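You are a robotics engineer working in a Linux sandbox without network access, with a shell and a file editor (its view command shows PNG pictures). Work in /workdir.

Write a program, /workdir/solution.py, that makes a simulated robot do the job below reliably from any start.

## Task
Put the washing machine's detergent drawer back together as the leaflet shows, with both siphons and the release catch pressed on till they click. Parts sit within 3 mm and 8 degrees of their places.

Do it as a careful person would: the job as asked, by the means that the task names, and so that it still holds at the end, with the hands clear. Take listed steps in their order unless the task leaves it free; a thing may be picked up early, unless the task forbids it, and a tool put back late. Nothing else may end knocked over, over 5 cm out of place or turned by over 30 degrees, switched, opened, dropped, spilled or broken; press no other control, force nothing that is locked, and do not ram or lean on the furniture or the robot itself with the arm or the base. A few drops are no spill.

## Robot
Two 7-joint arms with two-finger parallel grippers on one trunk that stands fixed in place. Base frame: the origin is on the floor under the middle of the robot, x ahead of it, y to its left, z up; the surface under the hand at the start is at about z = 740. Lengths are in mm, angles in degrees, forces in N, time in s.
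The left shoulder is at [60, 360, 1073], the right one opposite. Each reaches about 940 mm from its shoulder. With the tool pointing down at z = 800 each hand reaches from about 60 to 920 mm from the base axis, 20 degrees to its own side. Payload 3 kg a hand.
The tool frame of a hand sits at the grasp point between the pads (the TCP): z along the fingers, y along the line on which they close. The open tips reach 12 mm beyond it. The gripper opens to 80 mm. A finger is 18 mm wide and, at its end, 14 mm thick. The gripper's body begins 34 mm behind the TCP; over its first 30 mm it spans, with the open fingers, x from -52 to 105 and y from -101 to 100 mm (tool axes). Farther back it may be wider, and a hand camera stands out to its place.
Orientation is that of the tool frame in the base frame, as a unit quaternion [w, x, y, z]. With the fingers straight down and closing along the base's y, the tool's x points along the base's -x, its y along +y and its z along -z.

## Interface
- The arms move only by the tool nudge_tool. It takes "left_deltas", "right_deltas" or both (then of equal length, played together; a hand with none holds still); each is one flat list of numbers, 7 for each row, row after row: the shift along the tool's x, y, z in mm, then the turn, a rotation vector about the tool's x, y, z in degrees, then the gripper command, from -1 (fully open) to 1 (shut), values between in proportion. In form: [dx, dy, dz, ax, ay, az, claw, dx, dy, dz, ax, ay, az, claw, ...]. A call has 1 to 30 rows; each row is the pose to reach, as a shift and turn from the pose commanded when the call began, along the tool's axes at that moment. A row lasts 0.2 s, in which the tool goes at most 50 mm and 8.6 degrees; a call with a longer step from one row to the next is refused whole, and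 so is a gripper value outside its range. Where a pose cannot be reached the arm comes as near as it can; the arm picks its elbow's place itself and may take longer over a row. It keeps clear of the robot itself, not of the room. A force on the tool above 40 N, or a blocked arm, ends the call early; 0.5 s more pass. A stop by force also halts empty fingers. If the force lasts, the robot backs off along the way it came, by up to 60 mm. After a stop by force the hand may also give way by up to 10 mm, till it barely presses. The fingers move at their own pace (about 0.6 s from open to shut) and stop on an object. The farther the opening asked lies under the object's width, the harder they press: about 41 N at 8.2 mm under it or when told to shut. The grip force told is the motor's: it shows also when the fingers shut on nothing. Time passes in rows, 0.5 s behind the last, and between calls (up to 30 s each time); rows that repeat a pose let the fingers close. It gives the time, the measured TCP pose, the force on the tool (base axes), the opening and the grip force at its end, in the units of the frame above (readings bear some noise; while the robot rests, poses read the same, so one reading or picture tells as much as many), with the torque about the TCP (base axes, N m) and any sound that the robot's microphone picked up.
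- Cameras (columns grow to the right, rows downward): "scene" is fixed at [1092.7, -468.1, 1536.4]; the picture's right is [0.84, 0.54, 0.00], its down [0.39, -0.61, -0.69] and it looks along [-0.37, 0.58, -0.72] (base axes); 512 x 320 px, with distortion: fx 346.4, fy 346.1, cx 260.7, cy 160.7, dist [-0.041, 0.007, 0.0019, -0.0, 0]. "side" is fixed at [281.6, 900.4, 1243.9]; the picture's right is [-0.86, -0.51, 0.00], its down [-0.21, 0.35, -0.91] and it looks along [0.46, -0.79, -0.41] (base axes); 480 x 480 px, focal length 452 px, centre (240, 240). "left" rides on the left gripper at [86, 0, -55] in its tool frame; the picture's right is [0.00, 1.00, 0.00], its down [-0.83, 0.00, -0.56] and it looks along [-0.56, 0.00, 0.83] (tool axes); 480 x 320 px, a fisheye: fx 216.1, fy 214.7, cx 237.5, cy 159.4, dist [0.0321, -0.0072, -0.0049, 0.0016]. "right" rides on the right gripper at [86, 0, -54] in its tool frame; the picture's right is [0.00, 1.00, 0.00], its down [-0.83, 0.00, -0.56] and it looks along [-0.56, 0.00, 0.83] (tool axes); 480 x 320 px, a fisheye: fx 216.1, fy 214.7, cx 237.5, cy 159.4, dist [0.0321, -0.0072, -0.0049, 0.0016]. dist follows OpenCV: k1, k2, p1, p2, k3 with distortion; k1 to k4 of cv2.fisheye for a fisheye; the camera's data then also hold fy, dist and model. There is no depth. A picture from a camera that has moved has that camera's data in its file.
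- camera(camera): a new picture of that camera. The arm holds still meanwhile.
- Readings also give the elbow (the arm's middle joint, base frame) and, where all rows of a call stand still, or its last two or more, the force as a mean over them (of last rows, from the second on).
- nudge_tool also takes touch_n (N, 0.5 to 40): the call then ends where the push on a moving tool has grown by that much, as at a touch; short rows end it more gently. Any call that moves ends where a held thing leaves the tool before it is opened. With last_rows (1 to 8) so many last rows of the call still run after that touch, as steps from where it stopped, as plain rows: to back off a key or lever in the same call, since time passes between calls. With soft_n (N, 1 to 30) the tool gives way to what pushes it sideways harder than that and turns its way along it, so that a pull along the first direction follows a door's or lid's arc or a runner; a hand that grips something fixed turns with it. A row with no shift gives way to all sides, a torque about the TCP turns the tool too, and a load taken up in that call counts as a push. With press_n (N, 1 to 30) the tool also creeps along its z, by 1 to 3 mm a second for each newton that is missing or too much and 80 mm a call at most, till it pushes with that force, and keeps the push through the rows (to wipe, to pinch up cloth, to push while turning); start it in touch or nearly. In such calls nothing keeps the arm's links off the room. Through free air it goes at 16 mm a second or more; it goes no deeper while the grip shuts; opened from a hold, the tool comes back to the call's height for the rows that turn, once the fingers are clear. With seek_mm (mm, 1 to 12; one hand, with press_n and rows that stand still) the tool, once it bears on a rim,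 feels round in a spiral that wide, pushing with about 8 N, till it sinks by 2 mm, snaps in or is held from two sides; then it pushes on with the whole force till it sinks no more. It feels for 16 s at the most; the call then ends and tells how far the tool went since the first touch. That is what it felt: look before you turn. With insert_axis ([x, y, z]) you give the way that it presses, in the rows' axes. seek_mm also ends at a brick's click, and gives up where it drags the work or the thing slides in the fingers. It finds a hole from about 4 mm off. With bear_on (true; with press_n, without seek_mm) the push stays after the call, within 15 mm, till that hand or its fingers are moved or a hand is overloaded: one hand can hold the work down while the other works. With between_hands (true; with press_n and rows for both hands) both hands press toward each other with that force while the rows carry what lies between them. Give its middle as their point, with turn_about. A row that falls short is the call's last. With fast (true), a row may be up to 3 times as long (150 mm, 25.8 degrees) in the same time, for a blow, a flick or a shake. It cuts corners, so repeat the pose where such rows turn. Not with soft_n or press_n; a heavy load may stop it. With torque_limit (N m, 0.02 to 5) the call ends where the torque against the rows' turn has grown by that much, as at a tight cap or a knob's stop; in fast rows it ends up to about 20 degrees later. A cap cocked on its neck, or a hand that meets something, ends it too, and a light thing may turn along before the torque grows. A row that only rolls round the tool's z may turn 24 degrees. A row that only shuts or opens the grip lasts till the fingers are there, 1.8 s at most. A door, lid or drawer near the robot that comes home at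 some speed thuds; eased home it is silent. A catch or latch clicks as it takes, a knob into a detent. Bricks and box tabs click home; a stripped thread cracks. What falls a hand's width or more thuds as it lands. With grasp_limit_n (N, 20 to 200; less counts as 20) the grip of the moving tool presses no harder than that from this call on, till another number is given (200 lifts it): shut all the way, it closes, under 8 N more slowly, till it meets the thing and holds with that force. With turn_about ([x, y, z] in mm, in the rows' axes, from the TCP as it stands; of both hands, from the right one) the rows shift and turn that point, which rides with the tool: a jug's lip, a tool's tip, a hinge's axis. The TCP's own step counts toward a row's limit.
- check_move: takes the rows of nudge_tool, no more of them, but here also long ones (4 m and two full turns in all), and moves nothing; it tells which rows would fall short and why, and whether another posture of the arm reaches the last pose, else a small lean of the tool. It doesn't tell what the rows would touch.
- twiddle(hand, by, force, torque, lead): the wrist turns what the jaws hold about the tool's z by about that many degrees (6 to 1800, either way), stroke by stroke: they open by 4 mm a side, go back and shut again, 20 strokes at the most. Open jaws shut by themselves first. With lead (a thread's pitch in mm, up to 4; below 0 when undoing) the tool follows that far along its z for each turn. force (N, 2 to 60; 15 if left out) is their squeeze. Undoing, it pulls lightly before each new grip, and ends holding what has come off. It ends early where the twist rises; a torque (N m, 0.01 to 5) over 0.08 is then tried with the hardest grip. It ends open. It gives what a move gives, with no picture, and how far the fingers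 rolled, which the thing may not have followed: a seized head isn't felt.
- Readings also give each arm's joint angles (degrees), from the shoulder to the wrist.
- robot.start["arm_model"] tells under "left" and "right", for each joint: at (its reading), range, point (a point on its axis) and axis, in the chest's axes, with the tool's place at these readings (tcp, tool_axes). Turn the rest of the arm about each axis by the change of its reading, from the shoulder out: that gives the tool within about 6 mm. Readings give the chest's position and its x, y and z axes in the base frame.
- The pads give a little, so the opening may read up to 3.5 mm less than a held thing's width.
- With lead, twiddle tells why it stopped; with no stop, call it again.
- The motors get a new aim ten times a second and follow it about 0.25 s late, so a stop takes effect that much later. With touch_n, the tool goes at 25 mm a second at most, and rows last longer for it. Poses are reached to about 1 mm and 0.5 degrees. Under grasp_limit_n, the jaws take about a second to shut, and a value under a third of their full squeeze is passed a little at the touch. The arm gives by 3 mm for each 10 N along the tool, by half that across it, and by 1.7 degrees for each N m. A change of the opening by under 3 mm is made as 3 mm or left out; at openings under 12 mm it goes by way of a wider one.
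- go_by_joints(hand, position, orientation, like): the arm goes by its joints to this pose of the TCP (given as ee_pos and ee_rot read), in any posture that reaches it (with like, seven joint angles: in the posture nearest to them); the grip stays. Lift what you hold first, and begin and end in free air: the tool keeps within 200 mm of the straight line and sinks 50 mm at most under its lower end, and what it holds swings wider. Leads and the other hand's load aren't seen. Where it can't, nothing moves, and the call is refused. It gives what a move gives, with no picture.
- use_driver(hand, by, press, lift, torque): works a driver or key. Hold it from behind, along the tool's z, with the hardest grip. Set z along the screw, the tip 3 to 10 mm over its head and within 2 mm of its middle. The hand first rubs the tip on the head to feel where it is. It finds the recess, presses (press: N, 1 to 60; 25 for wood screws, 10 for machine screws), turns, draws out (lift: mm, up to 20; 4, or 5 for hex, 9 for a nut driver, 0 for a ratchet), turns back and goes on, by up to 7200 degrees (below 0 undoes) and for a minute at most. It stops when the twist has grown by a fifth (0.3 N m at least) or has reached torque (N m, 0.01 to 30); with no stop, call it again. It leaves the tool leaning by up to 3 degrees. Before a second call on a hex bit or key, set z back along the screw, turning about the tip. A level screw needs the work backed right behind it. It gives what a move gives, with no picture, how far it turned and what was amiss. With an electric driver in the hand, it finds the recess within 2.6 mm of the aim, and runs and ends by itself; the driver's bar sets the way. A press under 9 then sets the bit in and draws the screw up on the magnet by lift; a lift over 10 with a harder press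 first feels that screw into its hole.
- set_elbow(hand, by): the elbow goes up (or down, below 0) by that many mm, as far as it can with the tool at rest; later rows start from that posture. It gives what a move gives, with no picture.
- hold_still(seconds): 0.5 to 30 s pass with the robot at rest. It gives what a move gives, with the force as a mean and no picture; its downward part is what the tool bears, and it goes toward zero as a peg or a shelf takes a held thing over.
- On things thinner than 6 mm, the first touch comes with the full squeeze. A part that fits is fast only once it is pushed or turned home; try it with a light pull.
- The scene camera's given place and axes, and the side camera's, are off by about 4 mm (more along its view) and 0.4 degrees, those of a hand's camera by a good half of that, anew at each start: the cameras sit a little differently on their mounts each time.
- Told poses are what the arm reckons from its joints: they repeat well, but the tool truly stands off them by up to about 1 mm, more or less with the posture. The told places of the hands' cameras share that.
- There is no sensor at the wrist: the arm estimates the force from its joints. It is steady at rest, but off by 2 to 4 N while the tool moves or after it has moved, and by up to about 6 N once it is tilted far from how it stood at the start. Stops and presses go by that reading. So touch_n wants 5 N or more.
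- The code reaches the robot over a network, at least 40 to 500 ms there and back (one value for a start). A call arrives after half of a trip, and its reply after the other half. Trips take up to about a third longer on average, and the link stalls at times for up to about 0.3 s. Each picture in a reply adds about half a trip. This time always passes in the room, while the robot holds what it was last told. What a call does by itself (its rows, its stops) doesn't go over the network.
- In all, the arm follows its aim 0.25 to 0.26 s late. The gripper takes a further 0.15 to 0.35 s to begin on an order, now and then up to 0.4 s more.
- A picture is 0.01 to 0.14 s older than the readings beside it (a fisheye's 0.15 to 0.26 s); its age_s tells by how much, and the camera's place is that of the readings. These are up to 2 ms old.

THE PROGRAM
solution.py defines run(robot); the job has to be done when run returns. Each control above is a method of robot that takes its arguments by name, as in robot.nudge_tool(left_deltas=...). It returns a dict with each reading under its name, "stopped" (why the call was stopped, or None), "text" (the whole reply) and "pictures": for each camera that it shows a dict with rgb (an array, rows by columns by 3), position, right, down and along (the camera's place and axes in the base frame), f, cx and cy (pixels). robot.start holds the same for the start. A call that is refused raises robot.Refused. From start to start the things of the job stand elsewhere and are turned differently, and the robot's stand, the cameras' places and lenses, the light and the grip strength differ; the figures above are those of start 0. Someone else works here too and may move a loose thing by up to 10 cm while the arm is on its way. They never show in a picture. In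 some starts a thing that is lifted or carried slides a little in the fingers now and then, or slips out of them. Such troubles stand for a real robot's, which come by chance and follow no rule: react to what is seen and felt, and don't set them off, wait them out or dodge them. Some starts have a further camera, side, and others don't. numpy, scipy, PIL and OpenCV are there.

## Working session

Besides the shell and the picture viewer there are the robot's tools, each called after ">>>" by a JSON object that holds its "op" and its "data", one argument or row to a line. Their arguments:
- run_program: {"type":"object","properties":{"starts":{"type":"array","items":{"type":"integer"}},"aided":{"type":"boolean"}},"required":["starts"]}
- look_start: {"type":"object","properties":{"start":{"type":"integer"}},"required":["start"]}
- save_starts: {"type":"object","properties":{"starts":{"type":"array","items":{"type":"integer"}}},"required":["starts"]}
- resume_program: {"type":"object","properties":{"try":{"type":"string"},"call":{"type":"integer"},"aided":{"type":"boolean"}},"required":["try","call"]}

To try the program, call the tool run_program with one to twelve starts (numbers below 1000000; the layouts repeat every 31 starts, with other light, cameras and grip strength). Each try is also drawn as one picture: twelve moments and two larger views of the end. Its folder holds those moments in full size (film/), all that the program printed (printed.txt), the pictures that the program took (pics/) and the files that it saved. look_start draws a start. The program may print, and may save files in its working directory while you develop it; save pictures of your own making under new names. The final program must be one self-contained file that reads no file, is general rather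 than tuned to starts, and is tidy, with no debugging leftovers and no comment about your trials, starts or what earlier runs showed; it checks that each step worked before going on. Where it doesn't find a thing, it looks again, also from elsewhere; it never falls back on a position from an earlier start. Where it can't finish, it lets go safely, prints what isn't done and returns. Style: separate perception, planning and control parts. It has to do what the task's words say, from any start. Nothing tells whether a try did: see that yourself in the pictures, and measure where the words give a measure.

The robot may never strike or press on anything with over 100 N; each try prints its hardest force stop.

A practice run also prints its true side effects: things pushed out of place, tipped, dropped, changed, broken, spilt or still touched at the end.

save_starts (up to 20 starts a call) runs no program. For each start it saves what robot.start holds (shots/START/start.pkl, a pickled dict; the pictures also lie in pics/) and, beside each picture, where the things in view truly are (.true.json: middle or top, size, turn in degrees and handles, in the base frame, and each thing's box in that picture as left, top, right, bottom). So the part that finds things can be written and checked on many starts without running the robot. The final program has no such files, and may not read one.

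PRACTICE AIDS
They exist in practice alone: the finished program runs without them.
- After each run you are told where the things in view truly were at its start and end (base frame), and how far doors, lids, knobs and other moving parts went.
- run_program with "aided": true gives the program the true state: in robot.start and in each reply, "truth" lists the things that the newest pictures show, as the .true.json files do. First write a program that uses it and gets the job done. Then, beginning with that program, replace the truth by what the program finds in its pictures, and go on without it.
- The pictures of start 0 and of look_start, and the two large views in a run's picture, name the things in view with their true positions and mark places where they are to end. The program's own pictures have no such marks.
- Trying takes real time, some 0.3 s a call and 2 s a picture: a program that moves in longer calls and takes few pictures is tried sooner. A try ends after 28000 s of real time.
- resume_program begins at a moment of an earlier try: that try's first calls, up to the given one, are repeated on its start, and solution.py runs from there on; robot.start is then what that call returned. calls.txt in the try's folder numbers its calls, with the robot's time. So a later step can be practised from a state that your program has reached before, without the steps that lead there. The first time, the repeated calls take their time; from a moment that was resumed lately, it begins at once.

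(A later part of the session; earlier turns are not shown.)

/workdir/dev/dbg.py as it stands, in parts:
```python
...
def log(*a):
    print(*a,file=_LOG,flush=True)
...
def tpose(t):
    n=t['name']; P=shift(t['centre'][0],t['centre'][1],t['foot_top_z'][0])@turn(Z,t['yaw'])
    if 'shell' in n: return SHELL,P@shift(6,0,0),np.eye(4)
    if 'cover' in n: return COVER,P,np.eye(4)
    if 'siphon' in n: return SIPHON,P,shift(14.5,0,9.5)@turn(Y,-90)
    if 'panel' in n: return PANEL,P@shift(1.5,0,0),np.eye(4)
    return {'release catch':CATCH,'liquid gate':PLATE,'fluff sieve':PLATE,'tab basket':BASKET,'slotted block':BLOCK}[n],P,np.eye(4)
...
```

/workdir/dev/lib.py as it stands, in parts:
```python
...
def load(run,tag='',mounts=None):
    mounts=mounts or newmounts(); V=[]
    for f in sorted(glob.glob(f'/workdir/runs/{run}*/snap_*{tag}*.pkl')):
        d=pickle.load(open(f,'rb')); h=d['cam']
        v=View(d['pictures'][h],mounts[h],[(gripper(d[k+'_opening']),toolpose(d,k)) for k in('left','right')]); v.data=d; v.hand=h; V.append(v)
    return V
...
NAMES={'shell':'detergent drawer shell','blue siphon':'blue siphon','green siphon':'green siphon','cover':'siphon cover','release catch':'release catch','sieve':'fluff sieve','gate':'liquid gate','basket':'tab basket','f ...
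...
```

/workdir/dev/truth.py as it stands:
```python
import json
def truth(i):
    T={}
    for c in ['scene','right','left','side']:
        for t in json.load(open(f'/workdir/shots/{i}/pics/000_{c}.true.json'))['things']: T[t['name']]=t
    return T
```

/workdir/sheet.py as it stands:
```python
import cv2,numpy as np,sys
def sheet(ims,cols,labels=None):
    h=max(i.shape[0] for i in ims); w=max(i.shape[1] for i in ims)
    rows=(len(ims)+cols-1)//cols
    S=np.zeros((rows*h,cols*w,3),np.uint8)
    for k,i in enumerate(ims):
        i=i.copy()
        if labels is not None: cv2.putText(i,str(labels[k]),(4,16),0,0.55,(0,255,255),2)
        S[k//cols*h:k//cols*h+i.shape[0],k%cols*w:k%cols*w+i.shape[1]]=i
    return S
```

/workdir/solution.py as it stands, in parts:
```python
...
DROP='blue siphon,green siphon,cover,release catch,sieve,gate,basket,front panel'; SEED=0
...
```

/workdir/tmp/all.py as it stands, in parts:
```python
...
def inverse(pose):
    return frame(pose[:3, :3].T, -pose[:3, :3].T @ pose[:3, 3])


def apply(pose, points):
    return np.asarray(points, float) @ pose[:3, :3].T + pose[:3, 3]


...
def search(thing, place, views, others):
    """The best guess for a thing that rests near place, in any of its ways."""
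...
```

>>> {"op": "run_program", "data": {
  "starts": [74,75,76,77,78,79,80,81,82,83,84,85],
  "aided": true
}}

```text
start 74: the program ran to its end; ended at 1138 s after 679 calls; force stops 1, the hardest at 41 N; side effects: none; picture: runs/016_start74/film.png
truly, at the start (base frame, mm): detergent drawer shell middle [598.0, 146.0, 760.0], turned -156.0 degrees; liquid gate middle [720.0, -103.0, 774.0], turned -60.0 degrees; fluff sieve middle [755.0, -163.0, 774.0], turned -60.0 degrees; tab basket middle [859.0, -167.0, 767.0], turned -66.0 degrees; siphon cover middle [710.0, 365.0, 750.0], turned -171.0 degrees; front panel middle [761.0, 541.0, 773.0], turned -2.0 degrees; blue siphon middle [597.0, 435.0, 749.0], turned 167.0 degrees; green siphon middle [811.0, 176.0, 749.0], turned -146.0 degrees; release catch middle [830.0, 60.0, 751.0], turned -30.0 degrees; slotted block middle [738.0, -133.0, 750.0], turned -60.0 degrees
truly, at the end (base frame, mm): detergent drawer shell middle [527.0, 63.0, 760.0], turned -172.0 degrees; liquid gate middle [514.0, 110.0, 772.0], turned 8.0 degrees; fluff sieve middle [444.0, 1.0, 772.0], turned 8.0 degrees; tab basket middle [609.0, 25.0, 771.0], turned 9.0 degrees; siphon cover middle [549.0, 66.0, 784.0], turned -171.0 degrees; front panel middle [656.0, 82.0, 774.0], turned -172.0 degrees; blue siphon middle [480.0, 279.0, 754.0], turned 63.0 degrees; green siphon middle [505.0, 59.0, 759.0], turned -150.0 degrees; release catch middle [428.0, 48.0, 779.0], turned 9.0 degrees
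Setback: the blue siphon slipped out of the fingers.
Setback: there is no clear way for the right hand.
Setback: there is no clear way for the right hand.
Setback: there is no clear way for the right hand.
Setback: there is no clear way for the right hand.
Setback: there is no clear way for the right hand.
Setback: there is no clear way for the right hand.
GAVE UP blue siphon
Setback: the green siphon slipped out of the fingers.
Setback: the cover slipped out of the fingers.
Setback: the release catch slipped out of the fingers.
Setback: the sieve slipped out of the fingers.
Setback: the gate slipped out of the fingers.
Setback: the basket slipped out of the fingers.
Setback: the front panel slipped out of the fingers.
The drawer is put together.

start 75: the program ran to its end; ended at 918 s after 543 calls; force stops 0; side effects: none; picture: runs/016_start75/film.png
truly, at the start (base frame, mm): detergent drawer shell middle [583.0, 23.0, 760.0], turned -149.0 degrees; liquid gate middle [833.0, -31.0, 774.0], turned -62.0 degrees; fluff sieve middle [866.0, -93.0, 774.0], turned -62.0 degrees; tab basket middle [692.0, -351.0, 767.0], turned -61.0 degrees; siphon cover middle [849.0, 422.0, 750.0], turned 118.0 degrees; front panel middle [580.0, 315.0, 773.0], turned -20.0 degrees; blue siphon middle [785.0, 136.0, 749.0], turned -9.0 degrees; green siphon middle [530.0, -147.0, 749.0], turned 38.0 degrees; release catch middle [699.0, -178.0, 751.0], turned -77.0 degrees; slotted block middle [849.0, -62.0, 750.0], turned -62.0 degrees
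truly, at the end (base frame, mm): detergent drawer shell middle [527.0, 40.0, 760.0], turned -164.0 degrees; liquid gate middle [509.0, 86.0, 772.0], turned 16.0 degrees; fluff sieve middle [852.0, -66.0, 758.0], turned 119.0 degrees; tab basket middle [613.0, 13.0, 771.0], turned 16.0 degrees; siphon cover middle [549.0, 47.0, 784.0], turned 16.0 degrees; front panel middle [652.0, 76.0, 774.0], turned -164.0 degrees; blue siphon middle [592.0, 59.0, 759.0], turned -143.0 degrees; green siphon middle [506.0, 34.0, 759.0], turned 128.0 degrees; release catch middle [499.0, -20.0, 757.0], turned 141.0 degrees
Setback: the blue siphon slipped out of the fingers.
Setback: the green siphon slipped out of the fingers.
Setback: the cover slipped out of the fingers.
Setback: the release catch slipped out of the fingers.
Setback: no hand can take the release catch to its place.
Setback: no hand can take the release catch to its place.
Setback: no hand can take the release catch to its place.
Setback: no hand can take the release catch to its place.
Setback: no hand can take the release catch to its place.
Setback: no hand can take the release catch to its place.
Setback: no hand can take the release catch to its place.
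Setback: no hand can take the release catch to its place.
GAVE UP release catch
Setback: the sieve slipped out of the fingers.
Setback: no hand can take the sieve to its place.
Setback: no hand can take the sieve to its place.
Setback: no hand can take the sieve to its place.
Setback: no hand can take the sieve to its place.
Setback: no hand can take the sieve to its place.
Setback: no hand can take the sieve to its place.
Setback: no hand can take the sieve to its place.
Setback: no hand can take the sieve to its place.
GAVE UP sieve
Setback: the gate slipped out of the fingers.
Setback: the basket slipped out of the fingers.
Setback: the front panel slipped out of the fingers.
The drawer is put together.

start 76: the program ran to its end; ended at 913 s after 582 calls; force stops 0; side effects: none; picture: runs/016_start76/film.png
truly, at the start (base frame, mm): detergent drawer shell middle [661.0, 80.0, 760.0], turned -77.0 degrees; liquid gate middle [785.0, -185.0, 774.0], turned -85.0 degrees; fluff sieve middle [792.0, -255.0, 774.0], turned -85.0 degrees; tab basket middle [646.0, -399.0, 767.0], turned -135.0 degrees; siphon cover middle [719.0, 271.0, 750.0], turned 4.0 degrees; front panel middle [747.0, 498.0, 773.0], turned 123.0 degrees; blue siphon middle [851.0, 122.0, 749.0], turned -74.0 degrees; green siphon middle [596.0, -278.0, 749.0], turned 55.0 degrees; release catch middle [771.0, -354.0, 751.0], turned 96.0 degrees; slotted block middle [788.0, -220.0, 750.0], turned -85.0 degrees
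truly, at the end (base frame, mm): detergent drawer shell middle [558.0, -15.0, 760.0], turned -61.0 degrees; liquid gate middle [517.0, -43.0, 773.0], turned -61.0 degrees; fluff sieve middle [644.0, -71.0, 773.0], turned -61.0 degrees; tab basket middle [565.0, 75.0, 771.0], turned -61.0 degrees; siphon cover middle [546.0, 5.0, 784.0], turned -61.0 degrees; front panel middle [494.0, 99.0, 774.0], turned -61.0 degrees; blue siphon middle [525.0, 45.0, 759.0], turned -130.0 degrees; green siphon middle [568.0, -34.0, 759.0], turned -84.0 degrees; release catch middle [605.0, -102.0, 779.0], turned 119.0 degrees
Setback: the blue siphon slipped out of the fingers.
Setback: the green siphon slipped out of the fingers.
Setback: the cover slipped out of the fingers.
Setback: the release catch slipped out of the fingers.
Setback: the sieve slipped out of the fingers.
Setback: the gate slipped out of the fingers.
Setback: the basket slipped out of the fingers.
Setback: the basket slipped out of the fingers.
Setback: the front panel slipped out of the fingers.
The drawer is put together.

start 77: the program ran to its end; ended at 1961 s after 1082 calls; force stops 0; side effects: none; picture: runs/016_start77/film.png
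truly, at the start (base frame, mm): detergent drawer shell middle [774.0, -16.0, 760.0], turned -89.0 degrees; liquid gate middle [782.0, -204.0, 774.0], turned -80.0 degrees; fluff sieve middle [794.0, -273.0, 774.0], turned -80.0 degrees; tab basket middle [817.0, -400.0, 767.0], turned -51.0 degrees; siphon cover middle [833.0, 308.0, 750.0], turned 85.0 degrees; front panel middle [676.0, 360.0, 773.0], turned 108.0 degrees; blue siphon middle [666.0, 233.0, 749.0], turned -20.0 degrees; green siphon middle [710.0, 149.0, 749.0], turned 85.0 degrees; release catch middle [588.0, -153.0, 751.0], turned 2.0 degrees; slotted block middle [788.0, -239.0, 750.0], turned -80.0 degrees
truly, at the end (base frame, mm): detergent drawer shell middle [499.0, 47.0, 760.0], turned -74.0 degrees; liquid gate middle [562.0, 14.0, 794.0], turned -71.0 degrees; fluff sieve middle [571.0, -27.0, 772.0], turned -74.0 degrees; tab basket middle [525.0, 133.0, 771.0], turned -74.0 degrees; siphon cover middle [492.0, 69.0, 784.0], turned 106.0 degrees; front panel middle [600.0, 436.0, 755.0], turned -60.0 degrees; blue siphon middle [481.0, 112.0, 759.0], turned -56.0 degrees; green siphon middle [505.0, 25.0, 759.0], turned 137.0 degrees; release catch middle [526.0, -49.0, 779.0], turned 106.0 degrees
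Setback: the blue siphon slipped out of the fingers.
Setback: the green siphon slipped out of the fingers.
Setback: the green siphon is not where it was.
Setback: the cover slipped out of the fingers.
Setback: the release catch slipped out of the fingers.
Setback: the sieve slipped out of the fingers.
Setback: the gate slipped out of the fingers.
Setback: the gate is not to be seen.
Setback: the gate is not to be seen.
Setback: the gate is not to be seen.
Setback: the gate is not to be seen.
Setback: the gate is not to be seen.
Setback: the gate is not to be seen.
Setback: no hand can take the gate to its place.
Setback: no hand can take the gate to its place.
GAVE UP gate
Setback: the basket slipped out of the fingers.
Setback: there is no clear way for the left hand.
Setback: the front panel slipped out of the fingers.
Setback: the front panel is not where it was.
Setback: the front panel is not where it was.
Setback: the front panel slipped out of the fingers.
Setback: the front panel is not where it was.
Setback: the front panel is not where it was.
Setback: the front panel is not where it was.
Setback: the front panel is not where it was.
Setback: the front panel is not where it was.
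GAVE UP front panel
The drawer is put together.

start 78: the program ran to its end; ended at 673 s after 375 calls; force stops 0; side effects: none; picture: runs/016_start78/film.png
truly, at the start (base frame, mm): detergent drawer shell middle [548.0, 98.0, 760.0], turned 163.0 degrees; liquid gate middle [692.0, -112.0, 774.0], turned -67.0 degrees; fluff sieve middle [720.0, -177.0, 774.0], turned -67.0 degrees; tab basket middle [802.0, -119.0, 767.0], turned 79.0 degrees; siphon cover middle [795.0, 278.0, 750.0], turned 43.0 degrees; front panel middle [618.0, 517.0, 773.0], turned -78.0 degrees; blue siphon middle [647.0, 386.0, 749.0], turned -14.0 degrees; green siphon middle [550.0, -179.0, 749.0], turned 29.0 degrees; release catch middle [853.0, -14.0, 751.0], turned -92.0 degrees; slotted block middle [706.0, -145.0, 750.0], turned -67.0 degrees
truly, at the end (base frame, mm): detergent drawer shell middle [547.0, 99.0, 760.0], turned 163.0 degrees; liquid gate middle [692.0, -112.0, 774.0], turned -67.0 degrees; fluff sieve middle [720.0, -177.0, 774.0], turned -67.0 degrees; tab basket middle [802.0, -119.0, 767.0], turned 79.0 degrees; siphon cover middle [569.0, 92.0, 784.0], turned -17.0 degrees; front panel middle [672.0, 61.0, 774.0], turned 163.0 degrees; blue siphon middle [612.0, 79.0, 759.0], turned -39.0 degrees; green siphon middle [526.0, 106.0, 759.0], turned 141.0 degrees; release catch middle [853.0, -14.0, 751.0], turned -92.0 degrees
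Setback: the blue siphon slipped out of the fingers.
Setback: the green siphon slipped out of the fingers.
Setback: the cover slipped out of the fingers.
Setback: there is no clear way for the left hand.
Setback: there is no clear way for the left hand.
Setback: there is no clear way for the left hand.
Setback: there is no clear way for the left hand.
Setback: there is no clear way for the left hand.
Setback: there is no clear way for the left hand.
Setback: there is no clear way for the left hand.
Setback: there is no clear way for the left hand.
Setback: there is no clear way for the left hand.
GAVE UP release catch
Setback: there is no clear way for the left hand.
Setback: there is no clear way for the left hand.
Setback: there is no clear way for the left hand.
Setback: there is no clear way for the left hand.
Setback: there is no clear way for the left hand.
Setback: there is no clear way for the left hand.
Setback: there is no clear way for the left hand.
Setback: there is no clear way for the left hand.
Setback: there is no clear way for the left hand.
GAVE UP sieve
Setback: there is no clear way for the left hand.
Setback: there is no clear way for the left hand.
Setback: there is no clear way for the left hand.
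Setback: there is no clear way for the left hand.
Setback: there is no clear way for the left hand.
Setback: there is no clear way for the left hand.
Setback: there is no clear way for the left hand.
Setback: there is no clear way for the left hand.
Setback: there is no clear way for the left hand.
GAVE UP gate
Setback: there is no clear way for the left hand.
Setback: there is no clear way for the left hand.
Setback: there is no clear way for the left hand.
Setback: there is no clear way for the left hand.
Setback: there is no clear way for the left hand.
Setback: there is no clear way for the left hand.
Setback: there is no clear way for the left hand.
Setback: there is no clear way for the left hand.
Setback: there is no clear way for the left hand.
GAVE UP basket
Setback: the front panel slipped out of the fingers.
Setback: the front panel slipped out of the fingers.
The drawer is put together.

start 79: the program ran to its end; ended at 1105 s after 669 calls; force stops 0; side effects: none; picture: runs/016_start79/film.png
truly, at the start (base frame, mm): detergent drawer shell middle [637.0, -117.0, 760.0], turned -20.0 degrees; liquid gate middle [786.0, -315.0, 774.0], turned -89.0 degrees; fluff sieve middle [787.0, -385.0, 774.0], turned -89.0 degrees; tab basket middle [896.0, -389.0, 767.0], turned 3.0 degrees; siphon cover middle [688.0, 112.0, 750.0], turned -13.0 degrees; front panel middle [682.0, 208.0, 773.0], turned -83.0 degrees; blue siphon middle [730.0, 351.0, 749.0], turned 57.0 degrees; green siphon middle [692.0, -323.0, 749.0], turned -168.0 degrees; release catch middle [853.0, -170.0, 751.0], turned 155.0 degrees; slotted block middle [787.0, -350.0, 750.0], turned -89.0 degrees
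truly, at the end (base frame, mm): detergent drawer shell middle [576.0, -97.0, 760.0], turned -35.0 degrees; liquid gate middle [728.0, -332.0, 762.0], turned -110.0 degrees; fluff sieve middle [679.0, -110.0, 772.0], turned -35.0 degrees; tab basket middle [543.0, -14.0, 771.0], turned -36.0 degrees; siphon cover middle [558.0, -84.0, 784.0], turned -35.0 degrees; front panel middle [471.0, -21.0, 774.0], turned -35.0 degrees; blue siphon middle [521.0, -58.0, 759.0], turned -56.0 degrees; green siphon middle [594.0, -110.0, 759.0], turned -149.0 degrees; release catch middle [658.0, -155.0, 779.0], turned 144.0 degrees
Setback: the blue siphon is not where it was.
Setback: the blue siphon slipped out of the fingers.
Setback: the green siphon slipped out of the fingers.
Setback: the cover slipped out of the fingers.
Setback: the release catch slipped out of the fingers.
Setback: the release catch has slid in the fingers.
Setback: the sieve slipped out of the fingers.
Setback: the gate slipped out of the fingers.
Setback: the gate is not where it was.
Setback: the gate is not where it was.
Setback: the gate is not where it was.
Setback: the gate is not where it was.
Setback: the gate is not where it was.
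Setback: the gate is not where it was.
Setback: the fingers missed the gate.
Setback: the fingers missed the gate.
GAVE UP gate
Setback: the basket slipped out of the fingers.
Setback: the front panel slipped out of the fingers.
The drawer is put together.

start 80: the program ran to its end; ended at 2070 s after 1147 calls; force stops 0; side effects: none; picture: runs/016_start80/film.png
truly, at the start (base frame, mm): detergent drawer shell middle [650.0, 19.0, 760.0], turned -44.0 degrees; liquid gate middle [684.0, -213.0, 774.0], turned -122.0 degrees; fluff sieve middle [647.0, -272.0, 774.0], turned -122.0 degrees; tab basket middle [621.0, -360.0, 767.0], turned -11.0 degrees; siphon cover middle [918.0, 370.0, 750.0], turned 48.0 degrees; front panel middle [702.0, 304.0, 773.0], turned 178.0 degrees; blue siphon middle [583.0, 370.0, 749.0], turned 66.0 degrees; green siphon middle [870.0, -119.0, 749.0], turned -176.0 degrees; release catch middle [832.0, -235.0, 751.0], turned -99.0 degrees; slotted block middle [666.0, -243.0, 750.0], turned -122.0 degrees
truly, at the end (base frame, mm): detergent drawer shell middle [518.0, 26.0, 760.0], turned -17.0 degrees; liquid gate middle [586.0, -44.0, 764.0], turned -107.0 degrees; fluff sieve middle [619.0, 46.0, 772.0], turned -17.0 degrees; tab basket middle [568.0, 66.0, 789.0], turned -10.0 degrees; siphon cover middle [497.0, 32.0, 784.0], turned -17.0 degrees; front panel middle [393.0, 64.0, 774.0], turned -17.0 degrees; blue siphon middle [423.0, 62.0, 753.0], turned 163.0 degrees; green siphon middle [539.0, 19.0, 759.0], turned 153.0 degrees; release catch middle [614.0, -3.0, 779.0], turned -17.0 degrees; slotted block middle [666.0, -239.0, 750.0], turned -119.0 degrees
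Setback: the blue siphon slipped out of the fingers.
Setback: the blue siphon slipped out of the fingers.
Setback: the blue siphon is not where it was.
Setback: there is no clear way for the right hand.
Setback: the blue siphon slipped out of the fingers.
GAVE UP blue siphon
Setback: the green siphon slipped out of the fingers.
Setback: the cover slipped out of the fingers.
Setback: the release catch slipped out of the fingers.
Setback: the sieve slipped out of the fingers.
Setback: the gate slipped out of the fingers.
Setback: the gate slipped out of the fingers.
Setback: the gate is not to be seen.
Setback: the gate is not to be seen.
Setback: the gate is not to be seen.
Setback: no hand can take the gate to its place.
Setback: no hand can take the gate to its place.
Setback: no hand can take the gate to its place.
GAVE UP gate
Setback: the basket slipped out of the fingers.
Setback: the basket is not to be seen.
Setback: the basket is not to be seen.
Setback: the basket is not to be seen.
Setback: the basket is not where it was.
Setback: the fingers missed the basket.
Setback: the gate is not to be seen.
Setback: the basket is not where it was.
Setback: the basket is not to be seen.
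GAVE UP basket
Setback: the front panel slipped out of the fingers.
The drawer is put together.

start 81: the program ran to its end; ended at 1229 s after 634 calls; force stops 0; side effects: none; picture: runs/016_start81/film.png
truly, at the start (base frame, mm): detergent drawer shell middle [603.0, 53.0, 760.0], turned 170.0 degrees; liquid gate middle [710.0, -209.0, 774.0], turned -83.0 degrees; fluff sieve middle [718.0, -279.0, 774.0], turned -83.0 degrees; tab basket middle [803.0, -65.0, 767.0], turned -157.0 degrees; siphon cover middle [866.0, 378.0, 750.0], turned -6.0 degrees; front panel middle [553.0, 480.0, 773.0], turned 77.0 degrees; blue siphon middle [804.0, 236.0, 749.0], turned -80.0 degrees; green siphon middle [641.0, -74.0, 749.0], turned 147.0 degrees; release catch middle [721.0, -410.0, 751.0], turned 154.0 degrees; slotted block middle [714.0, -244.0, 750.0], turned -83.0 degrees
truly, at the end (base frame, mm): detergent drawer shell middle [506.0, 99.0, 760.0], turned -175.0 degrees; liquid gate middle [496.0, 147.0, 772.0], turned 6.0 degrees; fluff sieve middle [714.0, -252.0, 759.0], turned 101.0 degrees; tab basket middle [586.0, 58.0, 771.0], turned -174.0 degrees; siphon cover middle [528.0, 102.0, 784.0], turned -174.0 degrees; front panel middle [636.0, 112.0, 774.0], turned -175.0 degrees; blue siphon middle [573.0, 106.0, 759.0], turned -62.0 degrees; green siphon middle [660.0, -148.0, 749.0], turned 171.0 degrees; release catch middle [407.0, 90.0, 779.0], turned 6.0 degrees
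Setback: the blue siphon slipped out of the fingers.
Setback: the green siphon is not where it was.
Setback: the green siphon lies otherwise than it seemed.
Setback: the green siphon lies otherwise than it seemed.
Setback: the green siphon lies otherwise than it seemed.
Setback: the green siphon lies otherwise than it seemed.
Setback: the green siphon lies otherwise than it seemed.
Setback: the green siphon lies otherwise than it seemed.
Setback: the green siphon slipped out of the fingers.
Setback: the green siphon lies otherwise than it seemed.
GAVE UP green siphon
Setback: the cover slipped out of the fingers.
Setback: the release catch slipped out of the fingers.
Setback: the sieve slipped out of the fingers.
Setback: no hand can take the sieve to its place.
Setback: no hand can take the sieve to its place.
Setback: no hand can take the sieve to its place.
Setback: no hand can take the sieve to its place.
Setback: no hand can take the sieve to its place.
Setback: no hand can take the sieve to its place.
Setback: no hand can take the sieve to its place.
Setback: no hand can take the sieve to its place.
GAVE UP sieve
Setback: the gate slipped out of the fingers.
Setback: the basket slipped out of the fingers.
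Setback: the basket is not where it was.
Setback: the front panel slipped out of the fingers.
The drawer is put together.

start 82: the program ran to its end; ended at 1105 s after 682 calls; force stops 0; side effects: soap blue on the floor; picture: runs/016_start82/film.png
truly, at the start (base frame, mm): detergent drawer shell middle [703.0, -78.0, 760.0], turned 81.0 degrees; liquid gate middle [770.0, -275.0, 774.0], turned -88.0 degrees; fluff sieve middle [773.0, -345.0, 774.0], turned -88.0 degrees; tab basket middle [533.0, -242.0, 767.0], turned -69.0 degrees; siphon cover middle [651.0, 372.0, 750.0], turned 136.0 degrees; front panel middle [738.0, 154.0, 773.0], turned 143.0 degrees; blue siphon middle [835.0, -148.0, 749.0], turned 4.0 degrees; green siphon middle [619.0, -440.0, 749.0], turned 87.0 degrees; release catch middle [850.0, -299.0, 751.0], turned -59.0 degrees; slotted block middle [771.0, -310.0, 750.0], turned -88.0 degrees
truly, at the end (base frame, mm): detergent drawer shell middle [539.0, -5.0, 760.0], turned 51.0 degrees; liquid gate middle [580.0, -32.0, 772.0], turned 51.0 degrees; fluff sieve middle [558.0, 97.0, 772.0], turned 51.0 degrees; tab basket middle [452.0, -32.0, 771.0], turned 51.0 degrees; siphon cover middle [524.0, -22.0, 784.0], turned 51.0 degrees; front panel middle [456.0, -106.0, 774.0], turned 51.0 degrees; blue siphon middle [4.0, 399.0, 9.0], turned -118.0 degrees; green siphon middle [553.0, 13.0, 759.0], turned 75.0 degrees; release catch middle [602.0, 73.0, 779.0], turned 51.0 degrees
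Setback: the blue siphon slipped out of the fingers.
Setback: the blue siphon is not to be seen.
Setback: no hand can take the blue siphon to its place.
Setback: no hand can take the blue siphon to its place.
Setback: no hand can take the blue siphon to its place.
Setback: no hand can take the blue siphon to its place.
Setback: no hand can take the blue siphon to its place.
Setback: no hand can take the blue siphon to its place.
Setback: no hand can take the blue siphon to its place.
GAVE UP blue siphon
Setback: the green siphon slipped out of the fingers.
Setback: the cover slipped out of the fingers.
Setback: the right hand was stopped: stopped in row 5 (right hand): the held thing left the tool; the commanded pose is now the measured one.
Setback: the release catch slipped out of the fingers.
Setback: the sieve slipped out of the fingers.
Setback: the gate slipped out of the fingers.
Setback: the gate slipped out of the fingers.
Setback: the basket slipped out of the fingers.
Setback: the front panel slipped out of the fingers.
The drawer is put together.

start 83: the program ran to its end; ended at 1108 s after 599 calls; force stops 0; side effects: none; picture: runs/016_start83/film.png
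truly, at the start (base frame, mm): detergent drawer shell middle [608.0, -42.0, 760.0], turned -82.0 degrees; liquid gate middle [845.0, -174.0, 774.0], turned -95.0 degrees; fluff sieve middle [838.0, -244.0, 774.0], turned -95.0 degrees; tab basket middle [553.0, -285.0, 767.0], turned 35.0 degrees; siphon cover middle [822.0, 274.0, 750.0], turned 87.0 degrees; front panel middle [734.0, 429.0, 773.0], turned -179.0 degrees; blue siphon middle [764.0, 123.0, 749.0], turned -177.0 degrees; green siphon middle [696.0, -357.0, 749.0], turned -87.0 degrees; release catch middle [641.0, -231.0, 751.0], turned 63.0 degrees; slotted block middle [842.0, -209.0, 750.0], turned -95.0 degrees
truly, at the end (base frame, mm): detergent drawer shell middle [607.0, -41.0, 760.0], turned -82.0 degrees; liquid gate middle [556.0, -53.0, 794.0], turned 98.0 degrees; fluff sieve middle [909.0, -184.0, 745.0], turned 119.0 degrees; tab basket middle [645.0, 41.0, 771.0], turned -82.0 degrees; siphon cover middle [604.0, -18.0, 784.0], turned -82.0 degrees; front panel middle [590.0, 88.0, 774.0], turned -82.0 degrees; blue siphon middle [598.0, 26.0, 759.0], turned 121.0 degrees; green siphon middle [610.0, -63.0, 759.0], turned -60.0 degrees; release catch middle [621.0, -140.0, 779.0], turned 97.0 degrees
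Setback: the blue siphon slipped out of the fingers.
Setback: the green siphon slipped out of the fingers.
Setback: the cover slipped out of the fingers.
Setback: the release catch is not where it was.
Setback: the release catch slipped out of the fingers.
Setback: the sieve slipped out of the fingers.
Setback: no hand can take the sieve to its place.
Setback: no hand can take the sieve to its place.
Setback: no hand can take the sieve to its place.
Setback: no hand can take the sieve to its place.
Setback: no hand can take the sieve to its place.
Setback: no hand can take the sieve to its place.
Setback: no hand can take the sieve to its place.
Setback: no hand can take the sieve to its place.
GAVE UP sieve
Setback: the gate slipped out of the fingers.
Setback: the left camera finds no viewpoint.
Setback: the left camera finds no viewpoint.
Setback: the left camera finds no viewpoint.
Setback: the left camera finds no viewpoint.
Setback: the left camera finds no viewpoint.
Setback: the left camera finds no viewpoint.
Setback: the left camera finds no viewpoint.
GAVE UP gate
Setback: the basket slipped out of the fingers.
Setback: the front panel slipped out of the fingers.
The drawer is put together.

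start 84: the program ran to its end; ended at 1859 s after 1046 calls; force stops 0; side effects: none; picture: runs/016_start84/film.png
truly, at the start (base frame, mm): detergent drawer shell middle [762.0, -36.0, 760.0], turned -74.0 degrees; liquid gate middle [810.0, -245.0, 774.0], turned -91.0 degrees; fluff sieve middle [808.0, -315.0, 774.0], turned -91.0 degrees; tab basket middle [528.0, -238.0, 767.0], turned -62.0 degrees; siphon cover middle [649.0, 229.0, 750.0], turned 106.0 degrees; front panel middle [718.0, 408.0, 773.0], turned 119.0 degrees; blue siphon middle [797.0, 183.0, 749.0], turned -71.0 degrees; green siphon middle [628.0, -332.0, 749.0], turned 111.0 degrees; release catch middle [598.0, 63.0, 751.0], turned -121.0 degrees; slotted block middle [809.0, -280.0, 750.0], turned -91.0 degrees
truly, at the end (base frame, mm): detergent drawer shell middle [461.0, -30.0, 760.0], turned -89.0 degrees; liquid gate middle [412.0, -36.0, 772.0], turned -89.0 degrees; fluff sieve middle [511.0, -120.0, 772.0], turned -89.0 degrees; tab basket middle [509.0, 46.0, 771.0], turned 91.0 degrees; siphon cover middle [461.0, -7.0, 784.0], turned 91.0 degrees; front panel middle [459.0, 100.0, 774.0], turned -89.0 degrees; blue siphon middle [460.0, 38.0, 759.0], turned -167.0 degrees; green siphon middle [461.0, -52.0, 759.0], turned 169.0 degrees; release catch middle [474.0, -115.0, 781.0], turned -84.0 degrees
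Setback: the blue siphon slipped out of the fingers.
Setback: the blue siphon is not where it was.
Setback: the green siphon slipped out of the fingers.
Setback: the cover slipped out of the fingers.
Setback: the release catch slipped out of the fingers.
Setback: the release catch is not to be seen.
Setback: the release catch is not to be seen.
Setback: the release catch is not to be seen.
Setback: the release catch is not to be seen.
Setback: the release catch is not to be seen.
Setback: the release catch is not to be seen.
Setback: the release catch is not to be seen.
Setback: the release catch is not to be seen.
GAVE UP release catch
Setback: the sieve slipped out of the fingers.
Setback: the gate is not where it was.
Setback: the gate slipped out of the fingers.
Setback: the basket slipped out of the fingers.
Setback: the front panel slipped out of the fingers.
The drawer is put together.

start 85: the program ran to its end; ended at 2294 s after 1238 calls; force stops 2, the hardest at 45 N; side effects: none; picture: runs/016_start85/film.png
truly, at the start (base frame, mm): detergent drawer shell middle [584.0, 2.0, 760.0], turned -127.0 degrees; liquid gate middle [784.0, -198.0, 774.0], turned -91.0 degrees; fluff sieve middle [782.0, -268.0, 774.0], turned -91.0 degrees; tab basket middle [569.0, -211.0, 767.0], turned 7.0 degrees; siphon cover middle [779.0, 169.0, 750.0], turned 87.0 degrees; front panel middle [654.0, 488.0, 773.0], turned 43.0 degrees; blue siphon middle [688.0, 233.0, 749.0], turned 161.0 degrees; green siphon middle [796.0, -30.0, 749.0], turned 176.0 degrees; release catch middle [901.0, -172.0, 751.0], turned -95.0 degrees; slotted block middle [783.0, -233.0, 750.0], turned -91.0 degrees
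truly, at the end (base frame, mm): detergent drawer shell middle [530.0, 9.0, 760.0], turned -160.0 degrees; liquid gate middle [510.0, 47.0, 796.0], turned 20.0 degrees; fluff sieve middle [497.0, 49.0, 760.0], turned -70.0 degrees; tab basket middle [619.0, -11.0, 771.0], turned 21.0 degrees; siphon cover middle [552.0, 16.0, 784.0], turned 20.0 degrees; front panel middle [652.0, 53.0, 774.0], turned -160.0 degrees; blue siphon middle [594.0, 32.0, 759.0], turned -1.0 degrees; green siphon middle [509.0, 1.0, 759.0], turned -90.0 degrees; release catch middle [545.0, -401.0, 751.0], turned -90.0 degrees
Setback: the blue siphon slipped out of the fingers.
Setback: the green siphon slipped out of the fingers.
Setback: the cover slipped out of the fingers.
Setback: the release catch slipped out of the fingers.
Setback: the release catch is not where it was.
Setback: the release catch is not where it was.
Setback: the release catch is not where it was.
Setback: the release catch is not where it was.
Setback: the release catch is not where it was.
Setback: the release catch is not where it was.
Setback: the release catch is not where it was.
GAVE UP release catch
Setback: the sieve slipped out of the fingers.
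Setback: the sieve is not to be seen.
Setback: the sieve is not to be seen.
Setback: the sieve is not to be seen.
Setback: the sieve is not to be seen.
Setback: the sieve is not to be seen.
Setback: the sieve is not to be seen.
Setback: the sieve is not to be seen.
Setback: the sieve is not to be seen.
GAVE UP sieve
Setback: the gate slipped out of the fingers.
Setback: the gate slipped out of the fingers.
Setback: the gate is not to be seen.
Setback: the gate is not to be seen.
Setback: the gate is not to be seen.
Setback: the gate is not to be seen.
Setback: the gate is not to be seen.
Setback: the gate is not to be seen.
GAVE UP gate
Setback: the basket slipped out of the fingers.
Setback: the front panel slipped out of the fingers.
The drawer is put together.
```

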